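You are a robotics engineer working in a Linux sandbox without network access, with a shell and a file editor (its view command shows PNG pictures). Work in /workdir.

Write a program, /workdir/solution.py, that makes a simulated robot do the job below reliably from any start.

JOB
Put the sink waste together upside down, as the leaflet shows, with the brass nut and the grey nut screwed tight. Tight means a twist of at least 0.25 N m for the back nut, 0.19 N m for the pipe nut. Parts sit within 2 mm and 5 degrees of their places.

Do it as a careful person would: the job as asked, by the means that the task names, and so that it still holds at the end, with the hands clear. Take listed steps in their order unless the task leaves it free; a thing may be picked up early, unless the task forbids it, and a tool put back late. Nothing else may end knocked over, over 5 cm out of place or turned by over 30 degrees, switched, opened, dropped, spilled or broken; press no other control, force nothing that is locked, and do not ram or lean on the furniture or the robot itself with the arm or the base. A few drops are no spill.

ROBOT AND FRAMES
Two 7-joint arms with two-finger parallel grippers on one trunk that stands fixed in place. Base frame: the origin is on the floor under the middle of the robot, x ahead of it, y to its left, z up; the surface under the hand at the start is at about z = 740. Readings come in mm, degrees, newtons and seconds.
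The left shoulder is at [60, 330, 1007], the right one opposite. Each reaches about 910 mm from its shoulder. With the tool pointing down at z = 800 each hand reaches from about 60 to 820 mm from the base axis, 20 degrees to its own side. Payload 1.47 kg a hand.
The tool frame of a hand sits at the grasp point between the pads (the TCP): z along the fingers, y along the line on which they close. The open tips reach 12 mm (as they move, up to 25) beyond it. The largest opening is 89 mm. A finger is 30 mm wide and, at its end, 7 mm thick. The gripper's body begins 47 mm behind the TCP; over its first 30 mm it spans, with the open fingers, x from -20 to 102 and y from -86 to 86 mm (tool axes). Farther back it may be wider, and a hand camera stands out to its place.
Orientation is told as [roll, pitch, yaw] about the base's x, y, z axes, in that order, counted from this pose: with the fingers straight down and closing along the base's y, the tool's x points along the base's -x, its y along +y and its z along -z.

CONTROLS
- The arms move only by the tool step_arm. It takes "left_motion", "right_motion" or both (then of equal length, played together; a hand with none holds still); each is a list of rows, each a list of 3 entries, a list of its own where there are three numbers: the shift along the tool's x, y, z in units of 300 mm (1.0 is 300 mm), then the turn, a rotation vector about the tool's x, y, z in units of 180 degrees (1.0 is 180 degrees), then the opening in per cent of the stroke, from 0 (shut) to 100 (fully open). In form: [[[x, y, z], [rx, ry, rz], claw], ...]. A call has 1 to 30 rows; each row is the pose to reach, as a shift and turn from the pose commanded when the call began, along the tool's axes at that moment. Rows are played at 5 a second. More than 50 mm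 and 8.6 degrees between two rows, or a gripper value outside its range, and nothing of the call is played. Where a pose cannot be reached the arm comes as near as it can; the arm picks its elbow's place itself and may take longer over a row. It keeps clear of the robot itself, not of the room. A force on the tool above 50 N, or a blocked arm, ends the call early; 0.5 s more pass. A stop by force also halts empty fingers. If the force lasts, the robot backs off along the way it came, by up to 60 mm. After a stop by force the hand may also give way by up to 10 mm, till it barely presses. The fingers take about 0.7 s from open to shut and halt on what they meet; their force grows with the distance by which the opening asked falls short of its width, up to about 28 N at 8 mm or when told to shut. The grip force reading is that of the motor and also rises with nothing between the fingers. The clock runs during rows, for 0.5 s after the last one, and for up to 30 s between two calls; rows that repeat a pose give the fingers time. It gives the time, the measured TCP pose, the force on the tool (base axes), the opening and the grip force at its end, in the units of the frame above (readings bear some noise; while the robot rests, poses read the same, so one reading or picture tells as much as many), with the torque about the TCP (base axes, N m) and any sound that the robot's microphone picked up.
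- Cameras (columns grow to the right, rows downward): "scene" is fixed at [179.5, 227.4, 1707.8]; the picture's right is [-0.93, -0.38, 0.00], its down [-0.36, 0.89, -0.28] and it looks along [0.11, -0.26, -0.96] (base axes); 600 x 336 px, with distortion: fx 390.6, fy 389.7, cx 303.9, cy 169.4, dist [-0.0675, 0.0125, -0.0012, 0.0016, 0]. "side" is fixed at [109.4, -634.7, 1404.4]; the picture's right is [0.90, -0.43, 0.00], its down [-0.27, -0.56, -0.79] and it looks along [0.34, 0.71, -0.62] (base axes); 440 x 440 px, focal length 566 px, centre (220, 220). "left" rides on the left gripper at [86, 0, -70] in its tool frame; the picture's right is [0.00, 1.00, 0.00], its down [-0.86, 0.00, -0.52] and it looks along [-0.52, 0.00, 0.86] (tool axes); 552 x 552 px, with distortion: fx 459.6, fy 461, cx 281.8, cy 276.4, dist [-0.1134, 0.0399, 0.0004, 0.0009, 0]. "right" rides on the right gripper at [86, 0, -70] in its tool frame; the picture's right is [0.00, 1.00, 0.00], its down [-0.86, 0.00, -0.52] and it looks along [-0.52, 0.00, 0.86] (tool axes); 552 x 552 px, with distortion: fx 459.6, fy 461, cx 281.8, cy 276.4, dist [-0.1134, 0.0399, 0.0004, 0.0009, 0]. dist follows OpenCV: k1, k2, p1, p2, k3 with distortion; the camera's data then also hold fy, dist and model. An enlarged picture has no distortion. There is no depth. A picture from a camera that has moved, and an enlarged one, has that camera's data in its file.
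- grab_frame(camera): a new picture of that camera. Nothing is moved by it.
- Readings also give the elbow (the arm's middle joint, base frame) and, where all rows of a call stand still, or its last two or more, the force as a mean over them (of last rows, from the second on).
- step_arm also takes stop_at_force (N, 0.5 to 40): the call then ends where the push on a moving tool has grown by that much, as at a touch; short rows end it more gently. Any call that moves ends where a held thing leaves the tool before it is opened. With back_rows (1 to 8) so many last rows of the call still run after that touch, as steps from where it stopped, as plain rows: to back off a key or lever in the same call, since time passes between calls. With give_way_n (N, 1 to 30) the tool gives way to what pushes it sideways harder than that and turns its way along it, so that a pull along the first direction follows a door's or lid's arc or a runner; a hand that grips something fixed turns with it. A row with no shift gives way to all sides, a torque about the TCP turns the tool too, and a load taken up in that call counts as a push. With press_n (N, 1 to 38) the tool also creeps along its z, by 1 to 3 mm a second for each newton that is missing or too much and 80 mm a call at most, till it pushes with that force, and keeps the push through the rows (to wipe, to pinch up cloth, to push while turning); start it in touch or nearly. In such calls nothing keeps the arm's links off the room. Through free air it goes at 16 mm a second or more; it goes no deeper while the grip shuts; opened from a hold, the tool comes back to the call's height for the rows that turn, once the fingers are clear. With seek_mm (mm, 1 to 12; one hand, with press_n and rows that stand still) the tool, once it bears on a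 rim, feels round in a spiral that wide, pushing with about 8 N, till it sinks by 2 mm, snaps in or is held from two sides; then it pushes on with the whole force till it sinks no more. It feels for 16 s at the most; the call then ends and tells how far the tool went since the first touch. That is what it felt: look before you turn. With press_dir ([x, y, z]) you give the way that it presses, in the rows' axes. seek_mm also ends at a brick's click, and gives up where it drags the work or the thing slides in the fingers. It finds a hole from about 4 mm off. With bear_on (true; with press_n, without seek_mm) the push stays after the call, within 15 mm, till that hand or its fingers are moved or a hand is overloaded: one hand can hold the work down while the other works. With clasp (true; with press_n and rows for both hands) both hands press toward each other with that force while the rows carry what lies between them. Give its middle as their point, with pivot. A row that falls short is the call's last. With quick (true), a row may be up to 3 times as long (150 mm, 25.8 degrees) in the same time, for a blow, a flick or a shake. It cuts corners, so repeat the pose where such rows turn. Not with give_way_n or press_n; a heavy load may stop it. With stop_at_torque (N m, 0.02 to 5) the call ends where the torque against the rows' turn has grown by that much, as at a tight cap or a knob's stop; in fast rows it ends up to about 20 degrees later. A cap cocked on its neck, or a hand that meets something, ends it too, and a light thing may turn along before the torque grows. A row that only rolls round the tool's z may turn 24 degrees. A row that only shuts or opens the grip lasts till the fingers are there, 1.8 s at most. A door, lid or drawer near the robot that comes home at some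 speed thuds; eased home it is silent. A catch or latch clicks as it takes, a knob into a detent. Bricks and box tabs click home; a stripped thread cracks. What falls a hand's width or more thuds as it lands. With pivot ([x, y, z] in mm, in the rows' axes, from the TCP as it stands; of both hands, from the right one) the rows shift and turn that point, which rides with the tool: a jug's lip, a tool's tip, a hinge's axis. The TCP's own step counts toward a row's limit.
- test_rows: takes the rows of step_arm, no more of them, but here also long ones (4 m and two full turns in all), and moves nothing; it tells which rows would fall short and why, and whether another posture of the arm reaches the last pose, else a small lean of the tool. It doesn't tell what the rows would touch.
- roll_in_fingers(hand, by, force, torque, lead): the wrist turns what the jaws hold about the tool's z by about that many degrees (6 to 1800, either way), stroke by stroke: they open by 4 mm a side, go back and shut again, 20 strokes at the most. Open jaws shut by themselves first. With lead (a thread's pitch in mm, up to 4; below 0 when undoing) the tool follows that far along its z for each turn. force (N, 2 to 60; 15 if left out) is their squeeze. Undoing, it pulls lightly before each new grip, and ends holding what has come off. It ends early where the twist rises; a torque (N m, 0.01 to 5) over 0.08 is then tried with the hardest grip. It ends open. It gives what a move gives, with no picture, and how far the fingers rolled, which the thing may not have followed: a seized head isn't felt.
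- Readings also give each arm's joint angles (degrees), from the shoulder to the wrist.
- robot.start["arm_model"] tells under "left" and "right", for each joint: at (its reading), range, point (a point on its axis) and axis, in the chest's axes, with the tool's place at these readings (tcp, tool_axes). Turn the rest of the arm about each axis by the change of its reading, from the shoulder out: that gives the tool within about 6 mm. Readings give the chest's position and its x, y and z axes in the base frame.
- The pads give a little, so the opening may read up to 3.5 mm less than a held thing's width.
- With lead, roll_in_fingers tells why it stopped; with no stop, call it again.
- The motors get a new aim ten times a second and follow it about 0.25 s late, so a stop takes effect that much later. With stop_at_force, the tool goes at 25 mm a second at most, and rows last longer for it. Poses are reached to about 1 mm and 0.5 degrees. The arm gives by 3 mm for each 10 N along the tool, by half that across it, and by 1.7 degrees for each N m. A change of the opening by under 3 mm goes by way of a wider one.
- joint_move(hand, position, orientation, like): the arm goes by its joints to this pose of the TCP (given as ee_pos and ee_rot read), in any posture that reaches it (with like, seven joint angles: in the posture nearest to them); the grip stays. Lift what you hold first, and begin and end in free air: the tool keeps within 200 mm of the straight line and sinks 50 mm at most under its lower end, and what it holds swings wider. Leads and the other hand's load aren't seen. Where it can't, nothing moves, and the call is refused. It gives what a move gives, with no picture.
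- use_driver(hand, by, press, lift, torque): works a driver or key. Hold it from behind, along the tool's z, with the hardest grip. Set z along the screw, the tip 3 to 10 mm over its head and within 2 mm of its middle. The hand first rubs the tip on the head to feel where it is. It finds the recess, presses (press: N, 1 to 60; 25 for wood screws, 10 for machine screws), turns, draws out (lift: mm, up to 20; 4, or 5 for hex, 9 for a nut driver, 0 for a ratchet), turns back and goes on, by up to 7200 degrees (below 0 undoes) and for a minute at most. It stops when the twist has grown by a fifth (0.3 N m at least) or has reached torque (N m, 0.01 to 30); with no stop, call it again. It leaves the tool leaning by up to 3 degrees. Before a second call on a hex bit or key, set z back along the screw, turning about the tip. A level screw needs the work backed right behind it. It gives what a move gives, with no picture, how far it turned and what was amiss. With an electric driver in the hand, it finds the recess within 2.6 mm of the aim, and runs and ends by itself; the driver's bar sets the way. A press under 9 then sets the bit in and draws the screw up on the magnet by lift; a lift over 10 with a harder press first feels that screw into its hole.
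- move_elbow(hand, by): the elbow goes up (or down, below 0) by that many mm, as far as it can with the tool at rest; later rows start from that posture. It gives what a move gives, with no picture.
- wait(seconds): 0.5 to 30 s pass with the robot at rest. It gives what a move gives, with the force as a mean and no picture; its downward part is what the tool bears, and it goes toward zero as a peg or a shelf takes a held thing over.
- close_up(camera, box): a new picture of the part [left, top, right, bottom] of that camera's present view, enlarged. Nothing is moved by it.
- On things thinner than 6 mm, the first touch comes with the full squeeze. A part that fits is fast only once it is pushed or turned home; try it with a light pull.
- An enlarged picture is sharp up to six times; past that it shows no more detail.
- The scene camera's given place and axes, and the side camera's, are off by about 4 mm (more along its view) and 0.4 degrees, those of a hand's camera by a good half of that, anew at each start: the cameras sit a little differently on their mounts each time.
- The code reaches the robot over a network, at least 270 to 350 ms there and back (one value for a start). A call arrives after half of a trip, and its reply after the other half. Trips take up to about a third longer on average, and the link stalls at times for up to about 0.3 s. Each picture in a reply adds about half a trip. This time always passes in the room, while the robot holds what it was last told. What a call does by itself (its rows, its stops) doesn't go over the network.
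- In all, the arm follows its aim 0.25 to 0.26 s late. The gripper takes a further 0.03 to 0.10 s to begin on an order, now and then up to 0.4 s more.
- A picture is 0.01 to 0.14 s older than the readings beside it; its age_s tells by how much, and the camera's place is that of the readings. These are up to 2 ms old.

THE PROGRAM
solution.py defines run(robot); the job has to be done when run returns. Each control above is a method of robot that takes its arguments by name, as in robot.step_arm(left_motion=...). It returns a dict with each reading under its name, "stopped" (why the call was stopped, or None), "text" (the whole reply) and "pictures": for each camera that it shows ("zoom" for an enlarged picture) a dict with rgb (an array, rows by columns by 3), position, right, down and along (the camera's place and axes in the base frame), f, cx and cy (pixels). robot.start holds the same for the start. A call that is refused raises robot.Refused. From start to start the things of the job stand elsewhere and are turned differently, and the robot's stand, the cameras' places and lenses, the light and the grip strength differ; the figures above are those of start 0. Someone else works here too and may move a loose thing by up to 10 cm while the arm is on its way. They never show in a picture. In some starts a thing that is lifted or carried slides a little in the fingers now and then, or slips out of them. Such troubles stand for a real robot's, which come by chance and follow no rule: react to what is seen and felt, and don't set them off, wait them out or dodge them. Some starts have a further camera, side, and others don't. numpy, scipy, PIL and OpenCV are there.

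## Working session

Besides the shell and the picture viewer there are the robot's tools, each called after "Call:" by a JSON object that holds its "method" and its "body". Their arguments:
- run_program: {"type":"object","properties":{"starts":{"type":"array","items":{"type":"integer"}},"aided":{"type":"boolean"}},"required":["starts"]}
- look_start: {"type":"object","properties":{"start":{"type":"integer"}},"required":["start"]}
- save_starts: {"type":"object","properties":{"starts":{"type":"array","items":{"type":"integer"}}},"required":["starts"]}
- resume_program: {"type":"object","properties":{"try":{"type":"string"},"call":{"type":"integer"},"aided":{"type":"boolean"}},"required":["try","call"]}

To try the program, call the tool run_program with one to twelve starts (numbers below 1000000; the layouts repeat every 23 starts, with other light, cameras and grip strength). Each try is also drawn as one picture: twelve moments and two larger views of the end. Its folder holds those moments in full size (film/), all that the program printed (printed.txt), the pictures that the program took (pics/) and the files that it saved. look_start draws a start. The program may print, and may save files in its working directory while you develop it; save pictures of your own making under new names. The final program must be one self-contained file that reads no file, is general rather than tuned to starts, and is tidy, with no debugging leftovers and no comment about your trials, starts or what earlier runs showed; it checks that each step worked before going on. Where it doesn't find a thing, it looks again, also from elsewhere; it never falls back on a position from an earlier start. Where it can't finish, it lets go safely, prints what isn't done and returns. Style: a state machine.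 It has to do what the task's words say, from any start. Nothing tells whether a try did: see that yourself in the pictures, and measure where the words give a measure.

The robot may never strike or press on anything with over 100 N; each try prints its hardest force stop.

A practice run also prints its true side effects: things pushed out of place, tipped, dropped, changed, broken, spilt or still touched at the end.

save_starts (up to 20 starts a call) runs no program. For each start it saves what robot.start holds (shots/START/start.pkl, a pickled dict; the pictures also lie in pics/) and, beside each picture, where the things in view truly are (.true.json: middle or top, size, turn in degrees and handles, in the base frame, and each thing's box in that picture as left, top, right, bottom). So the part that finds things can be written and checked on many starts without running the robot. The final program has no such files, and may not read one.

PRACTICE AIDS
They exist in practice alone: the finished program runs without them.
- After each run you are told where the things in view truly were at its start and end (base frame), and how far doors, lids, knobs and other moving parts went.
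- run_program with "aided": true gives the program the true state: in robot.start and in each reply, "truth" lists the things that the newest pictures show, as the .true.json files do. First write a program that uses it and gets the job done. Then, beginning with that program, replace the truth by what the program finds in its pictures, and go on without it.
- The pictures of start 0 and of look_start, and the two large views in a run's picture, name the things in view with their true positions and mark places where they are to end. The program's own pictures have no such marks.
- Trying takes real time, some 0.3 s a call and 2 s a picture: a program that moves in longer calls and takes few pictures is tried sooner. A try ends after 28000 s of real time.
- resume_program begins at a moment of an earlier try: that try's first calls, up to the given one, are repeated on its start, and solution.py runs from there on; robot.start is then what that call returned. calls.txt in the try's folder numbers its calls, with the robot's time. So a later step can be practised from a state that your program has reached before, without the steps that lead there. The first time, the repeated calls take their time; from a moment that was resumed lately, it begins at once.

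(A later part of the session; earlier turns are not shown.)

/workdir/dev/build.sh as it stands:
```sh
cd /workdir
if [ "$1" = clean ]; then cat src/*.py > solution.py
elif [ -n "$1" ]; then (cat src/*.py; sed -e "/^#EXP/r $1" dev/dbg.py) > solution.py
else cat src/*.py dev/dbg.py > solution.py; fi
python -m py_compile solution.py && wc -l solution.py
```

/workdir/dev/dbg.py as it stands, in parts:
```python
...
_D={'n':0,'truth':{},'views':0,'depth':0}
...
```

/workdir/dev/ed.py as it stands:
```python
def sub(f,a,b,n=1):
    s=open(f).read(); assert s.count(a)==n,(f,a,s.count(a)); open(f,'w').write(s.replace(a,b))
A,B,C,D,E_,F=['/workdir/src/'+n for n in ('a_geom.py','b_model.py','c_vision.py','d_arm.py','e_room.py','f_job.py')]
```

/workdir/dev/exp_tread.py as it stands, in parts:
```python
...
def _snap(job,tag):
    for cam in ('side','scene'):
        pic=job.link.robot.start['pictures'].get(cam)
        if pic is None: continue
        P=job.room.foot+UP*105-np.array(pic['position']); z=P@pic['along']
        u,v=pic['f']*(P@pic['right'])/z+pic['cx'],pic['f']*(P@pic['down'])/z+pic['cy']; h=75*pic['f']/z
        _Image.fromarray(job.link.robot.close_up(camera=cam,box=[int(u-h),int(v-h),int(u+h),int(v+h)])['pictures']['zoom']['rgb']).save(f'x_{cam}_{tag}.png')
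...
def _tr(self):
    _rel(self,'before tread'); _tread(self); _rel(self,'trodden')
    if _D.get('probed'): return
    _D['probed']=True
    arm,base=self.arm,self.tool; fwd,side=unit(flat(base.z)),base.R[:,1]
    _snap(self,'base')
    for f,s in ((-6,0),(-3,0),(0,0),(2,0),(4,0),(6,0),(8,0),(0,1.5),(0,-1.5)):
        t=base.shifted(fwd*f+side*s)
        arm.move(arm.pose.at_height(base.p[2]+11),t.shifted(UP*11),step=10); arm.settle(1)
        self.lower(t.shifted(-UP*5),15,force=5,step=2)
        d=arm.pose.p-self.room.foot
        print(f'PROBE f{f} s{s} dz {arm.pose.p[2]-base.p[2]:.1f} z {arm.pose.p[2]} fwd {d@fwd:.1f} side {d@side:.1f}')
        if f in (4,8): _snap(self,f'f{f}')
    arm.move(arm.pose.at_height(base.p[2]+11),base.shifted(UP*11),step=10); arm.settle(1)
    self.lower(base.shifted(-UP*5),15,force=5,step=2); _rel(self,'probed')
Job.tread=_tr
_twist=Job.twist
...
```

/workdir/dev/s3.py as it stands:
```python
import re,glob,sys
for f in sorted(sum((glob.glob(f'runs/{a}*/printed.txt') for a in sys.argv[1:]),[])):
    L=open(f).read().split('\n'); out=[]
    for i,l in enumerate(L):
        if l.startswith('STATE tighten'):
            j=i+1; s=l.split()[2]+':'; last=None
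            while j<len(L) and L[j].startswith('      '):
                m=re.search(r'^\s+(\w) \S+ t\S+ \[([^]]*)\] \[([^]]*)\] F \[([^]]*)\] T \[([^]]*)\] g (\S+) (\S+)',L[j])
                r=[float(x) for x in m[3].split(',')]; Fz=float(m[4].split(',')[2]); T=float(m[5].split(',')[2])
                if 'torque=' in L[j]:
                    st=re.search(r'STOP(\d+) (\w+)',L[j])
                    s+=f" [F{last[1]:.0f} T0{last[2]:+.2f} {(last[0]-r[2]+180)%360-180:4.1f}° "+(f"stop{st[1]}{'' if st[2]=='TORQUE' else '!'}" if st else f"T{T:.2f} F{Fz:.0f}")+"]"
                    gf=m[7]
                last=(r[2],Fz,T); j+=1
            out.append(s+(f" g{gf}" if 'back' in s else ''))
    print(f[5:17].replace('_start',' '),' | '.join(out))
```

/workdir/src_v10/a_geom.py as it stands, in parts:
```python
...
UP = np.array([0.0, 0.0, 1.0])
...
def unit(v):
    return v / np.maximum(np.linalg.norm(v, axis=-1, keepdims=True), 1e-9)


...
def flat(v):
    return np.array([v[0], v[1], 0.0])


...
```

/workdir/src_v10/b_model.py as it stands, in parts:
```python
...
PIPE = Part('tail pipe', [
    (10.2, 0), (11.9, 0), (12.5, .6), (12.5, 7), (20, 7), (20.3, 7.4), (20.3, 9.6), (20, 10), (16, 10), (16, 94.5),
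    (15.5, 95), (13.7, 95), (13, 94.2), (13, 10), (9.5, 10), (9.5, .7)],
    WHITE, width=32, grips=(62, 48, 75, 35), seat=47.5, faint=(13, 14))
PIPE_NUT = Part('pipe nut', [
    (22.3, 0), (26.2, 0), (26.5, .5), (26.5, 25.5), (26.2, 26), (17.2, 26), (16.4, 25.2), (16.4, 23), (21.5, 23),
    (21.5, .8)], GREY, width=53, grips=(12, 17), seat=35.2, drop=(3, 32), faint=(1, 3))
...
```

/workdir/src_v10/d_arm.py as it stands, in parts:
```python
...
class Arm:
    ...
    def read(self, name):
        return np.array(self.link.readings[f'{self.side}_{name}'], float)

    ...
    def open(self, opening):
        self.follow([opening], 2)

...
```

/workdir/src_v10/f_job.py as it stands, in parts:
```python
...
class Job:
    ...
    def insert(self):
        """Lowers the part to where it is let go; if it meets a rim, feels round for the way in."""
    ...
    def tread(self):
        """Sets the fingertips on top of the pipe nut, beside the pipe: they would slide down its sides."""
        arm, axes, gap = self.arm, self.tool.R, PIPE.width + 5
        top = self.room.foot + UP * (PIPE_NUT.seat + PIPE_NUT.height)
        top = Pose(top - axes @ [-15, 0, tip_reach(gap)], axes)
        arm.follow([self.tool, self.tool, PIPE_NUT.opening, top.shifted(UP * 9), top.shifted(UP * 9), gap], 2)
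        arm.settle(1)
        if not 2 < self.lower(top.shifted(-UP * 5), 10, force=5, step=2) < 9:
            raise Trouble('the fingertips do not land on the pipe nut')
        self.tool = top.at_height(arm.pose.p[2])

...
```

```bash
cd /workdir && for d in runs/042_*; do echo == $d; grep -h "REL\|PROBE\|Setback" $d/printed.txt | sed 's/np.float64//g' | awk '/REL/{sub(/ back -?[0-9.]+ /," "); print; next}{print}' | cut -c1-200; done; python dev/s3.py 042; ls runs/042_start143/x_* runs/042_start0/x_*
```

```text
== runs/042_start0
    REL taken back nut (-104.0, [380.0, -12.0, 777.0], 0) waste -90.0 pipe (45.0, [373.0, -180.0, 795.0], 0) rel -14.0 foot [379.7 -11.8 748.2]
    REL start back nut (-102.0, [379.0, -11.0, 767.0], 0) waste -89.0 pipe (45.0, [373.0, -180.0, 795.0], 0) rel -13.0 foot [379.7 -11.8 748.2]
    REL factor 2 reached True back nut (-115.0, [379.0, -11.0, 767.0], 0) waste -96.0 pipe (45.0, [373.0, -180.0, 795.0], 0) rel -19.0 foot [379.7 -11.8 748.2]
    REL factor 1.25 reached True back nut (-117.0, [379.0, -10.0, 767.0], 0) waste -98.0 pipe (45.0, [373.0, -180.0, 795.0], 0) rel -19.0 foot [379.7 -11.8 748.2]
    REL taken pipe nut (162.0, [380.0, -11.0, 805.0], 0) waste -98.0 pipe (75.0, [380.0, -10.0, 843.0], 0) rel -100.0 foot [379.8 -10.6 748.2]
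    REL before tread pipe nut (165.0, [379.0, -11.0, 796.0], 0) waste -108.0 pipe (64.0, [380.0, -11.0, 843.0], 0) rel -87.0 foot [379.8 -10.6 748.2]
    REL trodden pipe nut (165.0, [379.0, -11.0, 796.0], 0) waste -108.0 pipe (64.0, [380.0, -11.0, 843.0], 0) rel -87.0 foot [379.8 -10.6 748.2]
PROBE f-6 s0 dz -0.2 z 837.5 fwd -11.9 side -0.1
PROBE f-3 s0 dz -0.3 z 837.4 fwd -9.2 side -0.2
PROBE f0 s0 dz -0.1 z 837.6 fwd -5.8 side -0.2
PROBE f2 s0 dz -0.1 z 837.6 fwd -4.0 side 0.7
PROBE f4 s0 dz 2.7 z 840.4 fwd -1.4 side 0.0
PROBE f6 s0 dz 4.4 z 842.1 fwd 0.6 side 0.7
PROBE f8 s0 dz 6.3 z 844.0 fwd 2.2 side -0.0
PROBE f0 s1.5 dz -0.2 z 837.5 fwd -5.6 side 2.0
PROBE f0 s-1.5 dz -0.2 z 837.5 fwd -6.1 side -1.3
    REL probed pipe nut (165.0, [379.0, -11.0, 796.0], 0) waste -108.0 pipe (64.0, [380.0, -11.0, 843.0], 0) rel -87.0 foot [379.8 -10.6 748.2]
    REL start pipe nut (165.0, [379.0, -11.0, 796.0], 0) waste -108.0 pipe (64.0, [380.0, -11.0, 843.0], 0) rel -87.0 foot [379.8 -10.6 748.2]
    REL factor 2 reached True pipe nut (152.0, [379.0, -11.0, 796.0], 0) waste -108.0 pipe (64.0, [380.0, -11.0, 843.0], 0) rel -100.0 foot [379.8 -10.6 748.2]
    REL factor 1.25 reached True pipe nut (152.0, [379.0, -11.0, 796.0], 0) waste -108.0 pipe (64.0, [380.0, -11.0, 843.0], 0) rel -100.0 foot [379.8 -10.6 748.2]
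== runs/042_start143
    REL taken back nut (15.0, [382.0, -9.0, 777.0], 0) waste -90.0 pipe (-88.0, [229.0, -109.0, 787.0], 0) rel 105.0 foot [381.6  -8.6 748. ]
    REL start back nut (-4.0, [382.0, -8.0, 767.0], 0) waste -108.0 pipe (-88.0, [229.0, -109.0, 787.0], 0) rel 104.0 foot [381.6  -8.6 748. ]
    REL factor 2 reached True back nut (-8.0, [382.0, -9.0, 767.0], 0) waste -109.0 pipe (-88.0, [229.0, -109.0, 787.0], 0) rel 101.0 foot [381.6  -8.6 748. ]
    REL factor 1.25 reached True back nut (-9.0, [382.0, -7.0, 767.0], 0) waste -109.0 pipe (-88.0, [229.0, -109.0, 787.0], 0) rel 100.0 foot [381.6  -8.6 748. ]
    REL taken pipe nut (149.0, [386.0, -6.0, 805.0], 0) waste -108.0 pipe (-57.0, [386.0, -6.0, 843.0], 0) rel -103.0 foot [385.2  -6.2 748. ]
    REL before tread pipe nut (143.0, [385.0, -5.0, 796.0], 0) waste -126.0 pipe (-75.0, [385.0, -5.0, 843.0], 0) rel -91.0 foot [385.2  -6.2 748. ]
    REL trodden pipe nut (143.0, [385.0, -5.0, 796.0], 0) waste -126.0 pipe (-75.0, [385.0, -5.0, 843.0], 0) rel -91.0 foot [385.2  -6.2 748. ]
PROBE f-6 s0 dz 0.1 z 837.5 fwd -12.0 side 0.3
PROBE f-3 s0 dz 0.1 z 837.5 fwd -7.9 side 0.1
PROBE f0 s0 dz 0.1 z 837.5 fwd -6.1 side 0.6
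PROBE f2 s0 dz 1.2 z 838.6 fwd -3.5 side 0.6
PROBE f4 s0 dz 3.6 z 841.0 fwd -0.5 side -0.2
PROBE f6 s0 dz 4.2 z 841.6 fwd -0.1 side -1.3
PROBE f8 s0 dz 6.0 z 843.4 fwd 2.1 side 1.6
PROBE f0 s1.5 dz 0.2 z 837.6 fwd -5.9 side 1.4
PROBE f0 s-1.5 dz 0.2 z 837.6 fwd -4.7 side -0.9
    REL probed pipe nut (143.0, [385.0, -5.0, 796.0], 0) waste -126.0 pipe (-74.0, [385.0, -6.0, 843.0], 0) rel -91.0 foot [385.2  -6.2 748. ]
    REL start pipe nut (143.0, [385.0, -5.0, 796.0], 0) waste -126.0 pipe (-74.0, [385.0, -6.0, 843.0], 0) rel -91.0 foot [385.2  -6.2 748. ]
    REL factor 2 reached True pipe nut (131.0, [385.0, -5.0, 796.0], 0) waste -126.0 pipe (-74.0, [385.0, -6.0, 843.0], 0) rel -103.0 foot [385.2  -6.2 748. ]
    REL factor 1.25 reached True pipe nut (131.0, [385.0, -6.0, 796.0], 0) waste -126.0 pipe (-74.0, [385.0, -6.0, 843.0], 0) rel -103.0 foot [385.2  -6.2 748. ]
== runs/042_start153
    REL taken back nut (156.0, [380.0, -8.0, 777.0], 0) waste -90.0 pipe (74.0, [478.0, -79.0, 795.0], 0) rel -114.0 foot [379.6  -8.1 748. ]
    REL start back nut (146.0, [381.0, -8.0, 767.0], 0) waste -100.0 pipe (74.0, [478.0, -79.0, 795.0], 0) rel -114.0 foot [379.6  -8.1 748. ]
Setback: moving the hand: stopped in row 3 (right hand): the force on the tool passed its limit at 50 N (the readings are from after the stop)
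    REL taken back nut (146.0, [380.0, -8.0, 767.0], 0) waste -99.0 pipe (74.0, [478.0, -79.0, 795.0], 0) rel -115.0 foot [380.4  -7.8 748. ]
    REL start back nut (145.0, [380.0, -7.0, 767.0], 0) waste -100.0 pipe (74.0, [478.0, -79.0, 795.0], 0) rel -115.0 foot [380.4  -7.8 748. ]
    REL factor 2 reached True back nut (132.0, [380.0, -7.0, 767.0], 0) waste -108.0 pipe (74.0, [478.0, -79.0, 795.0], 0) rel -120.0 foot [380.4  -7.8 748. ]
    REL factor 1.25 reached True back nut (131.0, [380.0, -7.0, 767.0], 0) waste -109.0 pipe (74.0, [478.0, -79.0, 795.0], 0) rel -120.0 foot [380.4  -7.8 748. ]
    REL taken pipe nut (-10.0, [378.0, -3.0, 805.0], 0) waste -117.0 pipe (104.0, [378.0, -3.0, 843.0], 0) rel 107.0 foot [378.2  -2.9 748. ]
    REL before tread pipe nut (-20.0, [379.0, -3.0, 796.0], 0) waste -140.0 pipe (80.0, [379.0, -2.0, 843.0], 0) rel 120.0 foot [378.2  -2.9 748. ]
    REL trodden pipe nut (-20.0, [379.0, -3.0, 796.0], 0) waste -140.0 pipe (80.0, [379.0, -2.0, 843.0], 0) rel 120.0 foot [378.2  -2.9 748. ]
PROBE f-6 s0 dz -0.1 z 837.6 fwd -11.2 side -0.4
PROBE f-3 s0 dz -0.1 z 837.6 fwd -9.6 side 0.1
PROBE f0 s0 dz 0.0 z 837.7 fwd -4.8 side -0.5
PROBE f2 s0 dz 1.2 z 838.9 fwd -3.5 side -0.4
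PROBE f4 s0 dz 3.1 z 840.8 fwd -0.8 side -0.2
PROBE f6 s0 dz 5.2 z 842.9 fwd 1.6 side 0.3
PROBE f8 s0 dz 6.0 z 843.7 fwd 1.9 side -0.7
PROBE f0 s1.5 dz -0.3 z 837.4 fwd -5.2 side 1.5
PROBE f0 s-1.5 dz -0.1 z 837.6 fwd -5.2 side -0.8
    REL probed pipe nut (-20.0, [379.0, -2.0, 796.0], 0) waste -139.0 pipe (79.0, [379.0, -2.0, 843.0], 0) rel 119.0 foot [378.2  -2.9 748. ]
    REL start pipe nut (-20.0, [379.0, -2.0, 796.0], 0) waste -139.0 pipe (79.0, [379.0, -2.0, 843.0], 0) rel 119.0 foot [378.2  -2.9 748. ]
    REL factor 2 reached True pipe nut (-34.0, [379.0, -2.0, 796.0], 0) waste -142.0 pipe (77.0, [379.0, -2.0, 843.0], 0) rel 108.0 foot [378.2  -2.9 748. ]
    REL factor 1.25 reached True pipe nut (-35.0, [379.0, -1.0, 797.0], 0) waste -143.0 pipe (76.0, [378.0, -2.0, 844.0], 1) rel 108.0 foot [378.2  -2.9 748. ]
== runs/042_start158
    REL taken back nut (-105.0, [531.0, -60.0, 777.0], 0) waste -90.0 pipe (-126.0, [607.0, -228.0, 795.0], 0) rel -15.0 foot [531.3 -59.8 748.3]
    REL start back nut (-124.0, [531.0, -58.0, 767.0], 0) waste -108.0 pipe (-126.0, [607.0, -228.0, 795.0], 0) rel -16.0 foot [531.3 -59.8 748.3]
    REL factor 2 reached False back nut (-148.0, [531.0, -59.0, 767.0], 0) waste -126.0 pipe (-126.0, [607.0, -228.0, 795.0], 0) rel -22.0 foot [531.3 -59.8 748.3]
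    REL factor 1.25 reached True back nut (-148.0, [532.0, -58.0, 767.0], 0) waste -126.0 pipe (-126.0, [607.0, -228.0, 795.0], 0) rel -22.0 foot [531.3 -59.8 748.3]
    REL taken pipe nut (-167.0, [532.0, -58.0, 805.0], 0) waste -126.0 pipe (-111.0, [532.0, -58.0, 843.0], 0) rel -41.0 foot [531.9 -57.6 748.3]
    REL before tread pipe nut (126.0, [531.0, -58.0, 796.0], 0) waste 159.0 pipe (174.0, [531.0, -58.0, 843.0], 0) rel -33.0 foot [531.9 -57.6 748.3]
    REL trodden pipe nut (126.0, [531.0, -58.0, 796.0], 0) waste 158.0 pipe (174.0, [531.0, -58.0, 843.0], 0) rel -32.0 foot [531.9 -57.6 748.3]
PROBE f-6 s0 dz 0.0 z 837.4 fwd -10.8 side -0.2
PROBE f-3 s0 dz 0.1 z 837.5 fwd -8.9 side -0.8
PROBE f0 s0 dz 0.0 z 837.4 fwd -5.7 side -1.1
PROBE f2 s0 dz 1.2 z 838.6 fwd -3.8 side -0.3
PROBE f4 s0 dz 3.4 z 840.8 fwd -1.7 side -0.0
PROBE f6 s0 dz 5.9 z 843.3 fwd 1.2 side -1.0
PROBE f8 s0 dz 7.5 z 844.9 fwd 2.9 side -0.8
PROBE f0 s1.5 dz 1.0 z 838.4 fwd -4.4 side 1.0
PROBE f0 s-1.5 dz 0.0 z 837.4 fwd -5.8 side -1.3
    REL probed pipe nut (126.0, [531.0, -58.0, 796.0], 0) waste 158.0 pipe (172.0, [531.0, -58.0, 843.0], 0) rel -32.0 foot [531.9 -57.6 748.3]
    REL start pipe nut (126.0, [531.0, -58.0, 796.0], 0) waste 158.0 pipe (172.0, [531.0, -58.0, 843.0], 0) rel -32.0 foot [531.9 -57.6 748.3]
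    REL factor 2 reached True pipe nut (117.0, [531.0, -58.0, 796.0], 0) waste 158.0 pipe (172.0, [531.0, -58.0, 844.0], 0) rel -41.0 foot [531.9 -57.6 748.3]
    REL factor 1.25 reached True pipe nut (116.0, [530.0, -58.0, 796.0], 0) waste 157.0 pipe (171.0, [531.0, -58.0, 844.0], 0) rel -41.0 foot [531.9 -57.6 748.3]
runs/042_start0/x_scene_base.png
runs/042_start0/x_scene_f4.png
runs/042_start0/x_scene_f8.png
runs/042_start0/x_side_base.png
runs/042_start0/x_side_f4.png
runs/042_start0/x_side_f8.png
runs/042_start143/x_scene_base.png
runs/042_start143/x_scene_f4.png
runs/042_start143/x_scene_f8.png
runs/042_start143/x_side_base.png
runs/042_start143/x_side_f4.png
runs/042_start143/x_side_f8.pngTraceback (most recent call last):
  File "/workdir/dev/s3.py", line 15, in <module>
    out.append(s+(f" g{gf}" if 'back' in s else ''))
                       ^^
NameError: name 'gf' is not defined. Did you mean: 'f'?
```

```bash
cd /workdir && for r in 008 009 010 011 012 013 014; do echo "== $r"; grep -h "TRUE back nut\|TRUE sink waste" runs/${r}_*/printed.txt | uniq | cut -c1-90 | (head -8; echo ...; tail -3); done; tail -42 runs/014_start0/solution.py | cut -c1-200
```

```text
== 008
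   TRUE sink waste [380.0, -10.0, 771.0] -90.0 0 [748.0, 794.0]
   TRUE back nut [379.0, -9.0, 821.0] -90.0 0 [813.0, 829.0]
   TRUE sink waste [380.0, -10.0, 771.0] -90.0 0 [748.0, 794.0]
   TRUE back nut [380.0, -11.0, 777.0] -90.0 0 [769.0, 784.0]
   TRUE sink waste [380.0, -11.0, 771.0] -90.0 0 [748.0, 794.0]
   TRUE back nut [381.0, -11.0, 776.0] -89.0 0 [769.0, 784.0]
   TRUE sink waste [381.0, -11.0, 771.0] 10.0 0 [748.0, 794.0]
   TRUE back nut [383.0, -10.0, 775.0] -89.0 0 [768.0, 783.0]
...
== 009
   TRUE back nut [382.0, -11.0, 776.0] 147.0 0 [768.0, 783.0]
   TRUE sink waste [382.0, -11.0, 771.0] -91.0 0 [748.0, 794.0]
   TRUE back nut [384.0, -13.0, 775.0] 34.0 0 [768.0, 783.0]
   TRUE sink waste [384.0, -13.0, 771.0] -145.0 0 [748.0, 794.0]
   TRUE back nut [380.0, -13.0, 775.0] -75.0 0 [768.0, 783.0]
   TRUE sink waste [380.0, -13.0, 771.0] 117.0 0 [748.0, 794.0]
   TRUE back nut [379.0, -17.0, 775.0] -98.0 0 [768.0, 783.0]
   TRUE sink waste [379.0, -17.0, 771.0] 94.0 0 [748.0, 794.0]
...
== 010
...
== 011
...
== 012
   TRUE back nut [381.0, -10.0, 777.0] -90.0 0 [769.0, 784.0]
   TRUE sink waste [381.0, -10.0, 771.0] -90.0 0 [748.0, 794.0]
   TRUE back nut [382.0, -11.0, 776.0] 150.0 0 [768.0, 783.0]
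   TRUE sink waste [382.0, -11.0, 771.0] -92.0 0 [748.0, 794.0]
   TRUE back nut [383.0, -11.0, 775.0] 31.0 0 [768.0, 783.0]
   TRUE sink waste [383.0, -11.0, 771.0] -91.0 0 [748.0, 794.0]
   TRUE back nut [383.0, -12.0, 774.0] -89.0 0 [767.0, 782.0]
   TRUE sink waste [383.0, -12.0, 771.0] -94.0 0 [748.0, 794.0]
...
== 013
   TRUE back nut [378.0, -14.0, 768.0] -82.0 0 [760.0, 775.0]
   TRUE sink waste [378.0, -14.0, 771.0] -107.0 0 [748.0, 794.0]
   TRUE back nut [377.0, -14.0, 767.0] -103.0 0 [760.0, 775.0]
   TRUE sink waste [377.0, -14.0, 771.0] -109.0 0 [748.0, 794.0]
   TRUE back nut [377.0, -15.0, 767.0] -109.0 0 [760.0, 775.0]
   TRUE sink waste [377.0, -15.0, 771.0] -109.0 0 [748.0, 794.0]
   TRUE back nut [378.0, -16.0, 767.0] -109.0 0 [760.0, 775.0]
   TRUE sink waste [378.0, -16.0, 771.0] -108.0 0 [748.0, 794.0]
...
== 014
   TRUE back nut [377.0, -26.0, 767.0] -175.0 0 [760.0, 775.0]
   TRUE sink waste [377.0, -26.0, 771.0] -168.0 0 [748.0, 794.0]
   TRUE back nut [450.0, -38.0, 944.0] -174.0 0 [937.0, 952.0]
   TRUE sink waste [450.0, -38.0, 948.0] -168.0 0 [925.0, 971.0]
   TRUE back nut [450.0, -38.0, 944.0] -174.0 0 [936.0, 951.0]
   TRUE sink waste [450.0, -38.0, 947.0] -168.0 0 [924.0, 971.0]
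...
def row(d=(0,0,0),a=0,c=0): return [[x/300 for x in d],[0,0,a/180],c]
def tilted(th,ph):
    th,ph=np.radians([th,ph])
    z=np.array([np.sin(th)*np.cos(ph),np.sin(th)*np.sin(ph),-np.cos(th)]);x=np.array([np.cos(th)*np.cos(ph),np.cos(th)*np.sin(ph),np.sin(th)])
    return np.c_[x,np.cross(z,x),z]
def null(L,it=3):
    for i in range(it):
        F=np.array(L.w['r'].get(L.h+'_mean force',L.w['r'][L.h+'_contact_force']))
        e=L.R.T@F; d=e*[.15,.15,.3]*1.5
        if np.abs(e).max()<2: break
        L.call('step_arm',**{L.h+'_motion':[row(d/2)]+[row(d)]*3})
def run(robot):
    w={'r':robot.wait(seconds=0.5)}
    Rr=Arm(robot,'right',w);L=Arm(robot,'left',w)
    n='back nut'
    T,_=truth(robot,[n,'sink waste'],'left')
    c=T[n]['centre']
    L.sync(); L.go([c[0],c[1],765+tip(62)],rpy2R([0,0,0]),claw=84,astep=8,hold=1)
    L.call('step_arm',left_motion=[row()]*3); L.claw=0
    L.go([c[0],c[1],765+tip(62)+180],claw=0)
    L.go([450,-40,765+tip(62)+180],claw=0,hold=2)
    ax=L.p.copy()
    Rg=tilted(90,45)
    tgt=np.array([ax[0],ax[1],ax[2]-tip(62)-17-11])
    print(Rr.p,tgt)
    Rr.call('joint_move',hand='right',position=list(tgt-Rg[:,2]*110),orientation=list(R2rpy(Rg)))
    Rr.sync()
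    Rr.go(tgt-Rg[:,2]*20,Rg,claw=100,step=20,hold=2)
    Rr.sync();Rr.go(tgt,Rg,claw=100,step=10,hold=2)
    Rr.sync();Rr.go(tgt,Rg,claw=100,step=10,hold=2)
    T,pic=truth(robot,[n,'sink waste'],'right'); save(pic,'r0')
    Rr.call('step_arm',right_motion=[row()]*3)
    null(L)
    T,pic=truth(robot,[n,'sink waste'],'right'); save(pic,'r1')
    def turn(a,k,rows=3):
        for i in range(k):
            r=L.call('step_arm',left_motion=[row((0,0,0),a*j/rows) for j in range(1,rows+1)])
            T,_=truth(robot,[],'right')
            print('CURVE',a,'tool',r['left_ee_rot'][2],'Tz',r['left_wrist_torque'][2],'F',r['left_contact_force'],'nut',T[n]['yaw'],'waste',T['sink waste']['yaw'],'rel',T['sink waste']['yaw']-T[n]['ya
    turn(1,3);turn(-1,14)
    turn(-3,4);null(L)
    turn(3,4);turn(1,30)
```

```bash
cd /workdir && cat src/e_room.py | sed -n 150,390p
```

```text
def drawn_back(tool):
    """Where a hand waits and looks before it goes round a part of the stack."""
    return tool.shifted(UP * 50 - 65 * flat(tool.z))


def drawn_in(arm, tool):
    """The pose, or one nearby, that the arm reaches while it keeps well off the other shoulder."""
    for shift, goal in product(range(0, 181, 30), (TABLE_MIDDLE, arm.chain.shoulder)):
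        near = tool.shifted(unit(flat(goal - tool.p)) * shift)
        apart = np.linalg.norm(flat(near.p - arm.chain.shoulder * [1, -1, 1]))
        if apart > 300 and arm.chain.posture(near) is not None:
            return near
    return tool


def stance(part, grip):
    """The pose in which a held part is let go over a floor at height 0: as near upright as the hand allows.

    A pipe that is held from the side is laid down.
    """
    hand = grip.to_world(hand_skin(*part.gaps))
    for tilt in [92] if part is PIPE and angle_between(grip.z, -UP) > 68 else range(0, 181, 4):
        pose = IDENTITY.turned(unit(cross(grip.z, -UP)) * tilt, UP * part.height / 2)
        lowest = min(pose.to_world(hand)[:, 2].min() - 1.5, part.lowest(pose))
        if part.lowest(pose) - lowest < 7:
            break
    return pose.shifted(-UP * lowest)


def feasible(choice, task):
    if choice.cost == np.inf:
        raise Trouble(f'there is no way to {task}')
    return choice


class Planner:
    """Chooses the arm and the pose of the hand for looking, picking up, putting down and screwing.

    doubt adds chance to the costs, so that what has failed is not tried the same way again.
    """

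    def __init__(self, room):
        self.room, self.doubt, self.dice = room, 0.0, np.random.default_rng(0)

    def choice(self, arm, tool, cost):
        """Adds what the pose costs that arm: strain, a wrist joint near things, and late failures."""
        joints = arm.chain.posture(tool) if cost < np.inf else None
        if joints is not None:
            cost += max(100 - self.room.clearance(arm.chain.forward(joints)[1][5:6]), 0) / 4
        return Choice(cost + arm.chain.strain(joints) + 8 * arm.balks_near(tool), arm, tool, joints)

    def chance(self):
        return self.doubt * self.dice.random()

    def nearest(self, choices):
        """The best choice, counting the way to it from where its arm is."""
        return cheapest(choice._replace(cost=choice.cost + choice.arm.effort(choice.joints) + self.chance())
                        for choice in choices if choice.cost < np.inf)

    def vantage(self, arms, point, pitch, distance):
        """A pose from which a camera looks at the point."""
        tools = [(arm, arm.facing(point, tool_axes(yaw, pitch), distance)) for arm in arms for yaw in range(0, 360, 30)]
        choices = (self.choice(arm, tool, self.room.crowding(tool)) for arm, tool in tools)
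        return feasible(self.nearest(choices), 'look at the place')

    def lift(self, part, grip):
        """How far above its landing the part must be let go, for the hand to keep off the stack."""
        points = (self.room.landing(part) @ grip).to_world(hand_skin(*part.gaps))
        margin = 3 if PIPE in self.room.stack else 0.9
        for lift in range(part.drop[0], part.drop[1] + 1):
            if all(other.distance(pose, points + UP * lift) > margin for other, pose in self.room.stacked()):
                return lift
        return np.inf

    def placings(self, arm, part, grip, foot, rise):
        """The ways to stand the held part upright on that foot, coming down from so much higher."""
        skip = self.room.stack + [part]
        tools = [Pose(foot, turn(UP * yaw)) @ grip for yaw in range(0, 360, 15)]
        lows = [self.choice(arm, tool, self.room.crowding(tool, part.gaps, skip)) for tool in tools]
        highs = [self.choice(arm, low.tool.shifted(UP * rise), low.cost) for low in lows]
        return [low._replace(cost=high.cost) for low, high in zip(lows, highs) if high.cost < np.inf]

    def fittings(self, arm, part, grip):
        """The ways to put the held part on the stack."""
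        lift, room = self.lift(part, grip), self.room
        if lift == np.inf:
            return []
        foot = room.landing(part).p + UP * lift
        return self.placings(arm, part, grip, foot, room.mouth[2] + HOVER - foot[2])

    def hover(self, fitting, part, grip):
        """A pose over the stack from which the camera sees the stack's mouth past the held part."""
        room, arm = self.room, fitting.arm
        above = fitting.tool.shifted(UP * (room.mouth[2] + HOVER - (fitting.tool @ grip.inverse()).p[2]))
        rim = room.mouth + ring(17)
        back = unit(flat(room.mouth - above.to_world(CAMERA.p)))

        def cost(shift):
            tool = above.shifted(shift)
            hidden = 1 - arm.lens.moved(tool, part.width).shows(rim, [(part, tool @ grip.inverse())]).mean()
            crowding = room.crowding(tool, part.gaps, room.stack)
            return 10 * max(hidden, 0.2) + np.linalg.norm(shift) / 20 + crowding + self.chance()

        shifts = [back * out + UP * up for out in (-15, 0, 15, 30, 45) for up in (0, 20, 40)]
        return above.shifted(min(shifts, key=cost))

    def grips(self, part):
        """The ways to close round a part with the fingers level: cost, height, pitch and the tool's pose."""
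        pose = self.room.poses[part]
        pose = Pose(pose.p, pose.R @ turn(UP * azimuth(pose.R[2])))
        heights, pitches = part.grips, (0, 10, -10, 20, -20, 30, -30, 45, -45)
        if pose.z[2] < -0.5:
            heights, pitches = (part.height - 16, part.height - 19), (-115, -125, -135)
        elif pose.z[2] < 0.5 or part is PIPE:
            pitches = range(-75, 106, 15)
        for rank, height in enumerate(heights):
            for pitch, yaw in product(pitches, range(0, 360, 15)):
                tool = pose @ part.grip(height, yaw, pitch)
                slant, askew = angle_between(tool.z, -UP), abs(tool.R[2, 1])
                if askew > 0.14 or slant > 68:
                    continue
                if part.distance(pose, tool.to_world(hand_skin(part.opening))) > 3:
                    cost = rank / (1 if part in WASHERS else 2) + (pitch / (45 if part is PIPE else 14)) ** 2
                    cost += (slant / 50) ** 2 + 5 * askew + 3 * (pitch < -60)
                    yield cost + self.room.crowding(tool, part.gaps, [part]) + self.chance(), height, pitch, tool

    def pick(self, arms, part):
        """The best way to take a part; one from which it has to be set down and taken anew comes last."""
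        found, fittings = NO_CHOICE, {}
        for cost, height, pitch, tool in sorted(self.grips(part), key=lambda grip: grip[0]):
            if cost >= found.cost:
                break
            grip = part.grip(height, 0, pitch)
            detour = 15 + angle_between(stance(part, grip).z, UP)
            for arm in arms:
                choice = self.choice(arm, tool, cost)
                if choice.cost >= found.cost or arm.chain.posture(tool.shifted(UP * 120)) is None:
                    continue
                if (arm, height, pitch) not in fittings:
                    fittings[arm, height, pitch] = self.fittings(arm, part, grip)
                onward = [way.cost + effort(way.joints, choice.joints) for way in fittings[arm, height, pitch]]
                total = choice.cost + min(onward + [detour]) + arm.effort(choice.joints) / 2
                found = cheapest([found, choice._replace(cost=total)])
        return found

    def free_spot(self, arms, arm, part, grip):
        """A way to set the held part down on the board, where both arms reach it if that can be."""
        room, hold, (top, half) = self.room, stance(part, grip) @ grip, self.room.board

        def spot_cost(spot):
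            gap = room.space(spot + np.vstack([ring(part.radius + 15), ring(0, 1)]) + UP, [part])
            reach = max(np.linalg.norm(flat(spot - other.chain.shoulder)) for other in arms)
            return reach / 50 + max(37 - gap, 0) / 10 + self.chance() if gap > 0 else np.inf

        def way_cost(tool):
            points = part.points(tool @ grip.inverse())
            fits = room.space(points, [part]) > 8 and (np.abs(top.to_local(points)[:, :2]) < half).all()
            return room.crowding(tool, part.gaps, [part]) if fits else np.inf

        spots = [top.to_world(np.r_[(half - 40) * share, 0])
                 for share in product(np.linspace(-1, 1, 5), np.linspace(-1, 1, 13))]
        ways = (way._replace(cost=way.cost + way_cost(way.tool) + spot_cost(spot))
                for spot in sorted(spots, key=spot_cost)[:12] for way in self.placings(arm, part, hold, spot, HOVER))
        return feasible(self.nearest(ways), f'set the {part.name} down')

    def retreat(self, part, hold):
        """Where a hand that holds the stack takes it, so that it is far from a part yet near its first place."""
        room, points, found = self.room, part.points(self.room.poses[part]), []
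        for spot in room.last_seen[WASTE].p + np.vstack([ring(0, 1), ring(18, 8), ring(36, 16)]):
            shift = flat(spot - room.foot)
            gap = min(other.distance(pose, points) for other, pose in room.stacked(shift=shift))
            tools = [hold.tool.shifted(shift * share) for share in (0.5, 1)]
            crowding = max(room.crowding(tool, room.handle.gaps, room.stack) for tool in tools)
            if room.space(WASTE.points(Pose.along(spot)), room.stack) > 3:
                found.append(self.choice(hold.arm, tools[1], crowding - gap))
        return feasible(cheapest(found), 'move the stack')

    def stroke(self, arms, nut):
        """The best start for turning a nut clockwise, and the angle through which the hand can turn from it."""
        thread, found = THREADS[nut], (NO_CHOICE, 0)
        tools = [self.room.poses[nut] @ nut.grip(thread.grip, yaw, thread.pitch) for yaw in range(360, 0, -10)]
        costs = [self.room.crowding(tool, nut.gaps, self.room.stack) for tool in tools]
        for arm in arms:
            stretch = max(np.linalg.norm(flat(self.room.foot - arm.chain.shoulder)) - 560, 0) / 30
            ways = [self.choice(arm, tool, cost + stretch) for tool, cost in zip(tools, costs)] * 2
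            for first in range(len(tools)):
                worst = ways[first].cost
                waiting = self.choice(arm, drawn_back(tools[first]), 0 if worst < np.inf else worst)
                if waiting.cost == np.inf:
                    continue
                start = waiting.cost + self.chance() + arm.effort(waiting.joints) / 2
                for count in range(1, 25):
                    before, way = ways[first + count - 1:first + count + 1]
                    worst = max(worst, way.cost)
                    if worst == np.inf or np.abs(way.joints - before.joints).max() > 30:
                        break
                    if count >= 4 and start + worst + 40 / count < found[0].cost:
                        found = ways[first]._replace(cost=start + worst + 40 / count), 10 * count
        return feasible(found[0], f'turn the {nut.name}'), found[1]

    def route(self, arm, target, skin, least, swing_over):
        """The poses above the two ends of a way between which the hand, given as points, passes everything.

        The hand keeps above the height least, and goes by its joints if it is to swing over.
        """
        room, ends = self.room, (arm.aim, target)
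        lows = [end.to_world(skin)[:, 2].min() for end in ends]
        for level in least + np.arange(0, 260, 15):
            start, end = (end.shifted(UP * max(level - low, 0)) for end, low in zip(ends, lows))
            end = drawn_in(arm, end) if swing_over else end
            last = arm.chain.posture(end)
            if last is None:
                break
            way = [start] + start.towards(end, 15, 8)
            if swing_over:
                first = arm.chain.posture(start)
                first = arm.joints if first is None or effort(first, arm.joints) > 0.6 else first
                way = [arm.chain.forward(joints)[0] for joints in np.linspace(first, last, 12)[1:]]
            points = np.vstack([pose.to_world(skin) for pose in way])
            if min(room.headroom(points), room.clearance(points)) > (25 if swing_over else 15):
                return start, end
        raise Trouble(f'the {arm.side} arm has no clear way')

    def low_route(self, arm, target, skin):
        """A way for a hand and its load, given as points, that is no higher than it must be: a part may slip."""
        room, start = self.room, arm.aim
        thirds = zip(np.linspace(start.p, target.p, 4), np.linspace(arm.joints, arm.chain.posture(target), 4))
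        corners = [start, *[Pose(p, arm.chain.forward(joints)[0].R) for p, joints in thirds][1:3], target]
        way, heights = sum((a.towards(b, 18, 7) for a, b in zip(corners, corners[1:])), [start, start]), []
        for pose in way:
            points = pose.to_world(skin)
            rises = room.table + 40 - points[:, 2].min() + np.arange(0, 240, 8)
            rise = next((rise for rise in rises if room.clearance(points + UP * rise) > 12
                         and room.trespass(points + UP * rise) < MOST_TRESPASS), None)
            if rise is None:
                raise Trouble(f'the {arm.side} arm has no clear way')
            heights.append(pose.p[2] + rise)
        heights = np.r_[start.p[2], maximum_filter1d(heights, 3), target.p[2]]
        heights = np.minimum(np.maximum.accumulate(heights), np.maximum.accumulate(heights[::-1])[::-1])
        return [pose.at_height(z) for pose, z in zip(way, heights[1:])]
```

```bash
cd /workdir && grep -B6 -A3 "Setback" runs/042_start153/printed.txt | cut -c1-190; python - <<'EOF'
import sys; sys.path.insert(0,'dev')
from ed import *
sub(F,'''        """Sets the fingertips on top of the pipe nut, beside the pipe: they would slide down its sides."""
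        arm, axes, gap = self.arm, self.tool.R, PIPE.width + 5
        top = self.room.foot + UP * (PIPE_NUT.seat + PIPE_NUT.height)
''','''        """Sets the fingertips on top of the pipe nut, as they would slide down its sides.

        They stand beside the pipe and a little short of its middle, which keeps the palm off the pipe's end.
        """
        arm, axes, gap = self.arm, self.tool.R, PIPE.width + 5
        top = self.room.foot + UP * (PIPE_NUT.seat + PIPE_NUT.height) - 5 * unit(flat(self.tool.z))
''')
s=open('dev/exp_tread.py').read()
a=s.index("    if _D.get('probed')"); b=s.index("Job.tread=_tr")
open('dev/exp_rel.py','w').write(s[:a]+"    _snap(self,'base')\n"+s[b:])
EOF
sh dev/build.sh dev/exp_rel.py
```

```text
      r step_9 t302.6 [380.7, -8.2, 785.9] [0.1, -0.1, 0.0] F [-2.4, -2.1, 13.7] T [-0.03, 0.03, -0.04] g 60.9 28.1 q [49, 14, -3, 132, 1, 33, -136]   
      r step_29 t303.7 [380.3, -8.5, 785.7] [0.1, 0.1, -0.8] F [-0.2, -1.1, 1.6] T [0.07, 0.03, 0.01] g 60.9 27.8 q [48, 14, -3, 132, 1, 33, -135] STOP2 TORQUE  torque=0.10
      r step_9 t306.9 [380.5, -7.8, 785.7] [0.1, -0.2, -0.4] F [1.1, -2.8, 12.8] T [0.01, 0.04, 0.06] g 60.9 27.7 q [48, 14, -3, 132, 1, 32, -135]   
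STATE tighten back nut t306.9 cpu32
    REL start back nut (146.0, [381.0, -8.0, 767.0], 0) waste -100.0 back 146.0 pipe (74.0, [478.0, -79.0, 795.0], 0) rel -114.0 foot [379.6  -8.1 748. ]
      r step_5 t308.7 [379.7, -8.0, 783.9] [0.1, -0.2, -0.5] F [-1.5, -1.2, 1.7] T [0.06, 0.15, 0.04] g 60.9 27.9 q [48, 15, -3, 132, 1, 32, -135] STOP3 the force on the tool passed its limi
Setback: moving the hand: stopped in row 3 (right hand): the force on the tool passed its limit at 50 N (the readings are from after the stop)
STATE recover back nut t308.7 cpu32
      r step_3 t310.3 [379.8, -7.8, 783.8] [0.1, -0.2, -0.5] F [-0.19, 0.06, 0.14] T [-0.03, -0.01, 0.0] g 77.5 0.1 q [48, 15, -3, 132, 1, 32, -135]   
STATE find_stack back nut t310.3 cpu32
1987 solution.py
```

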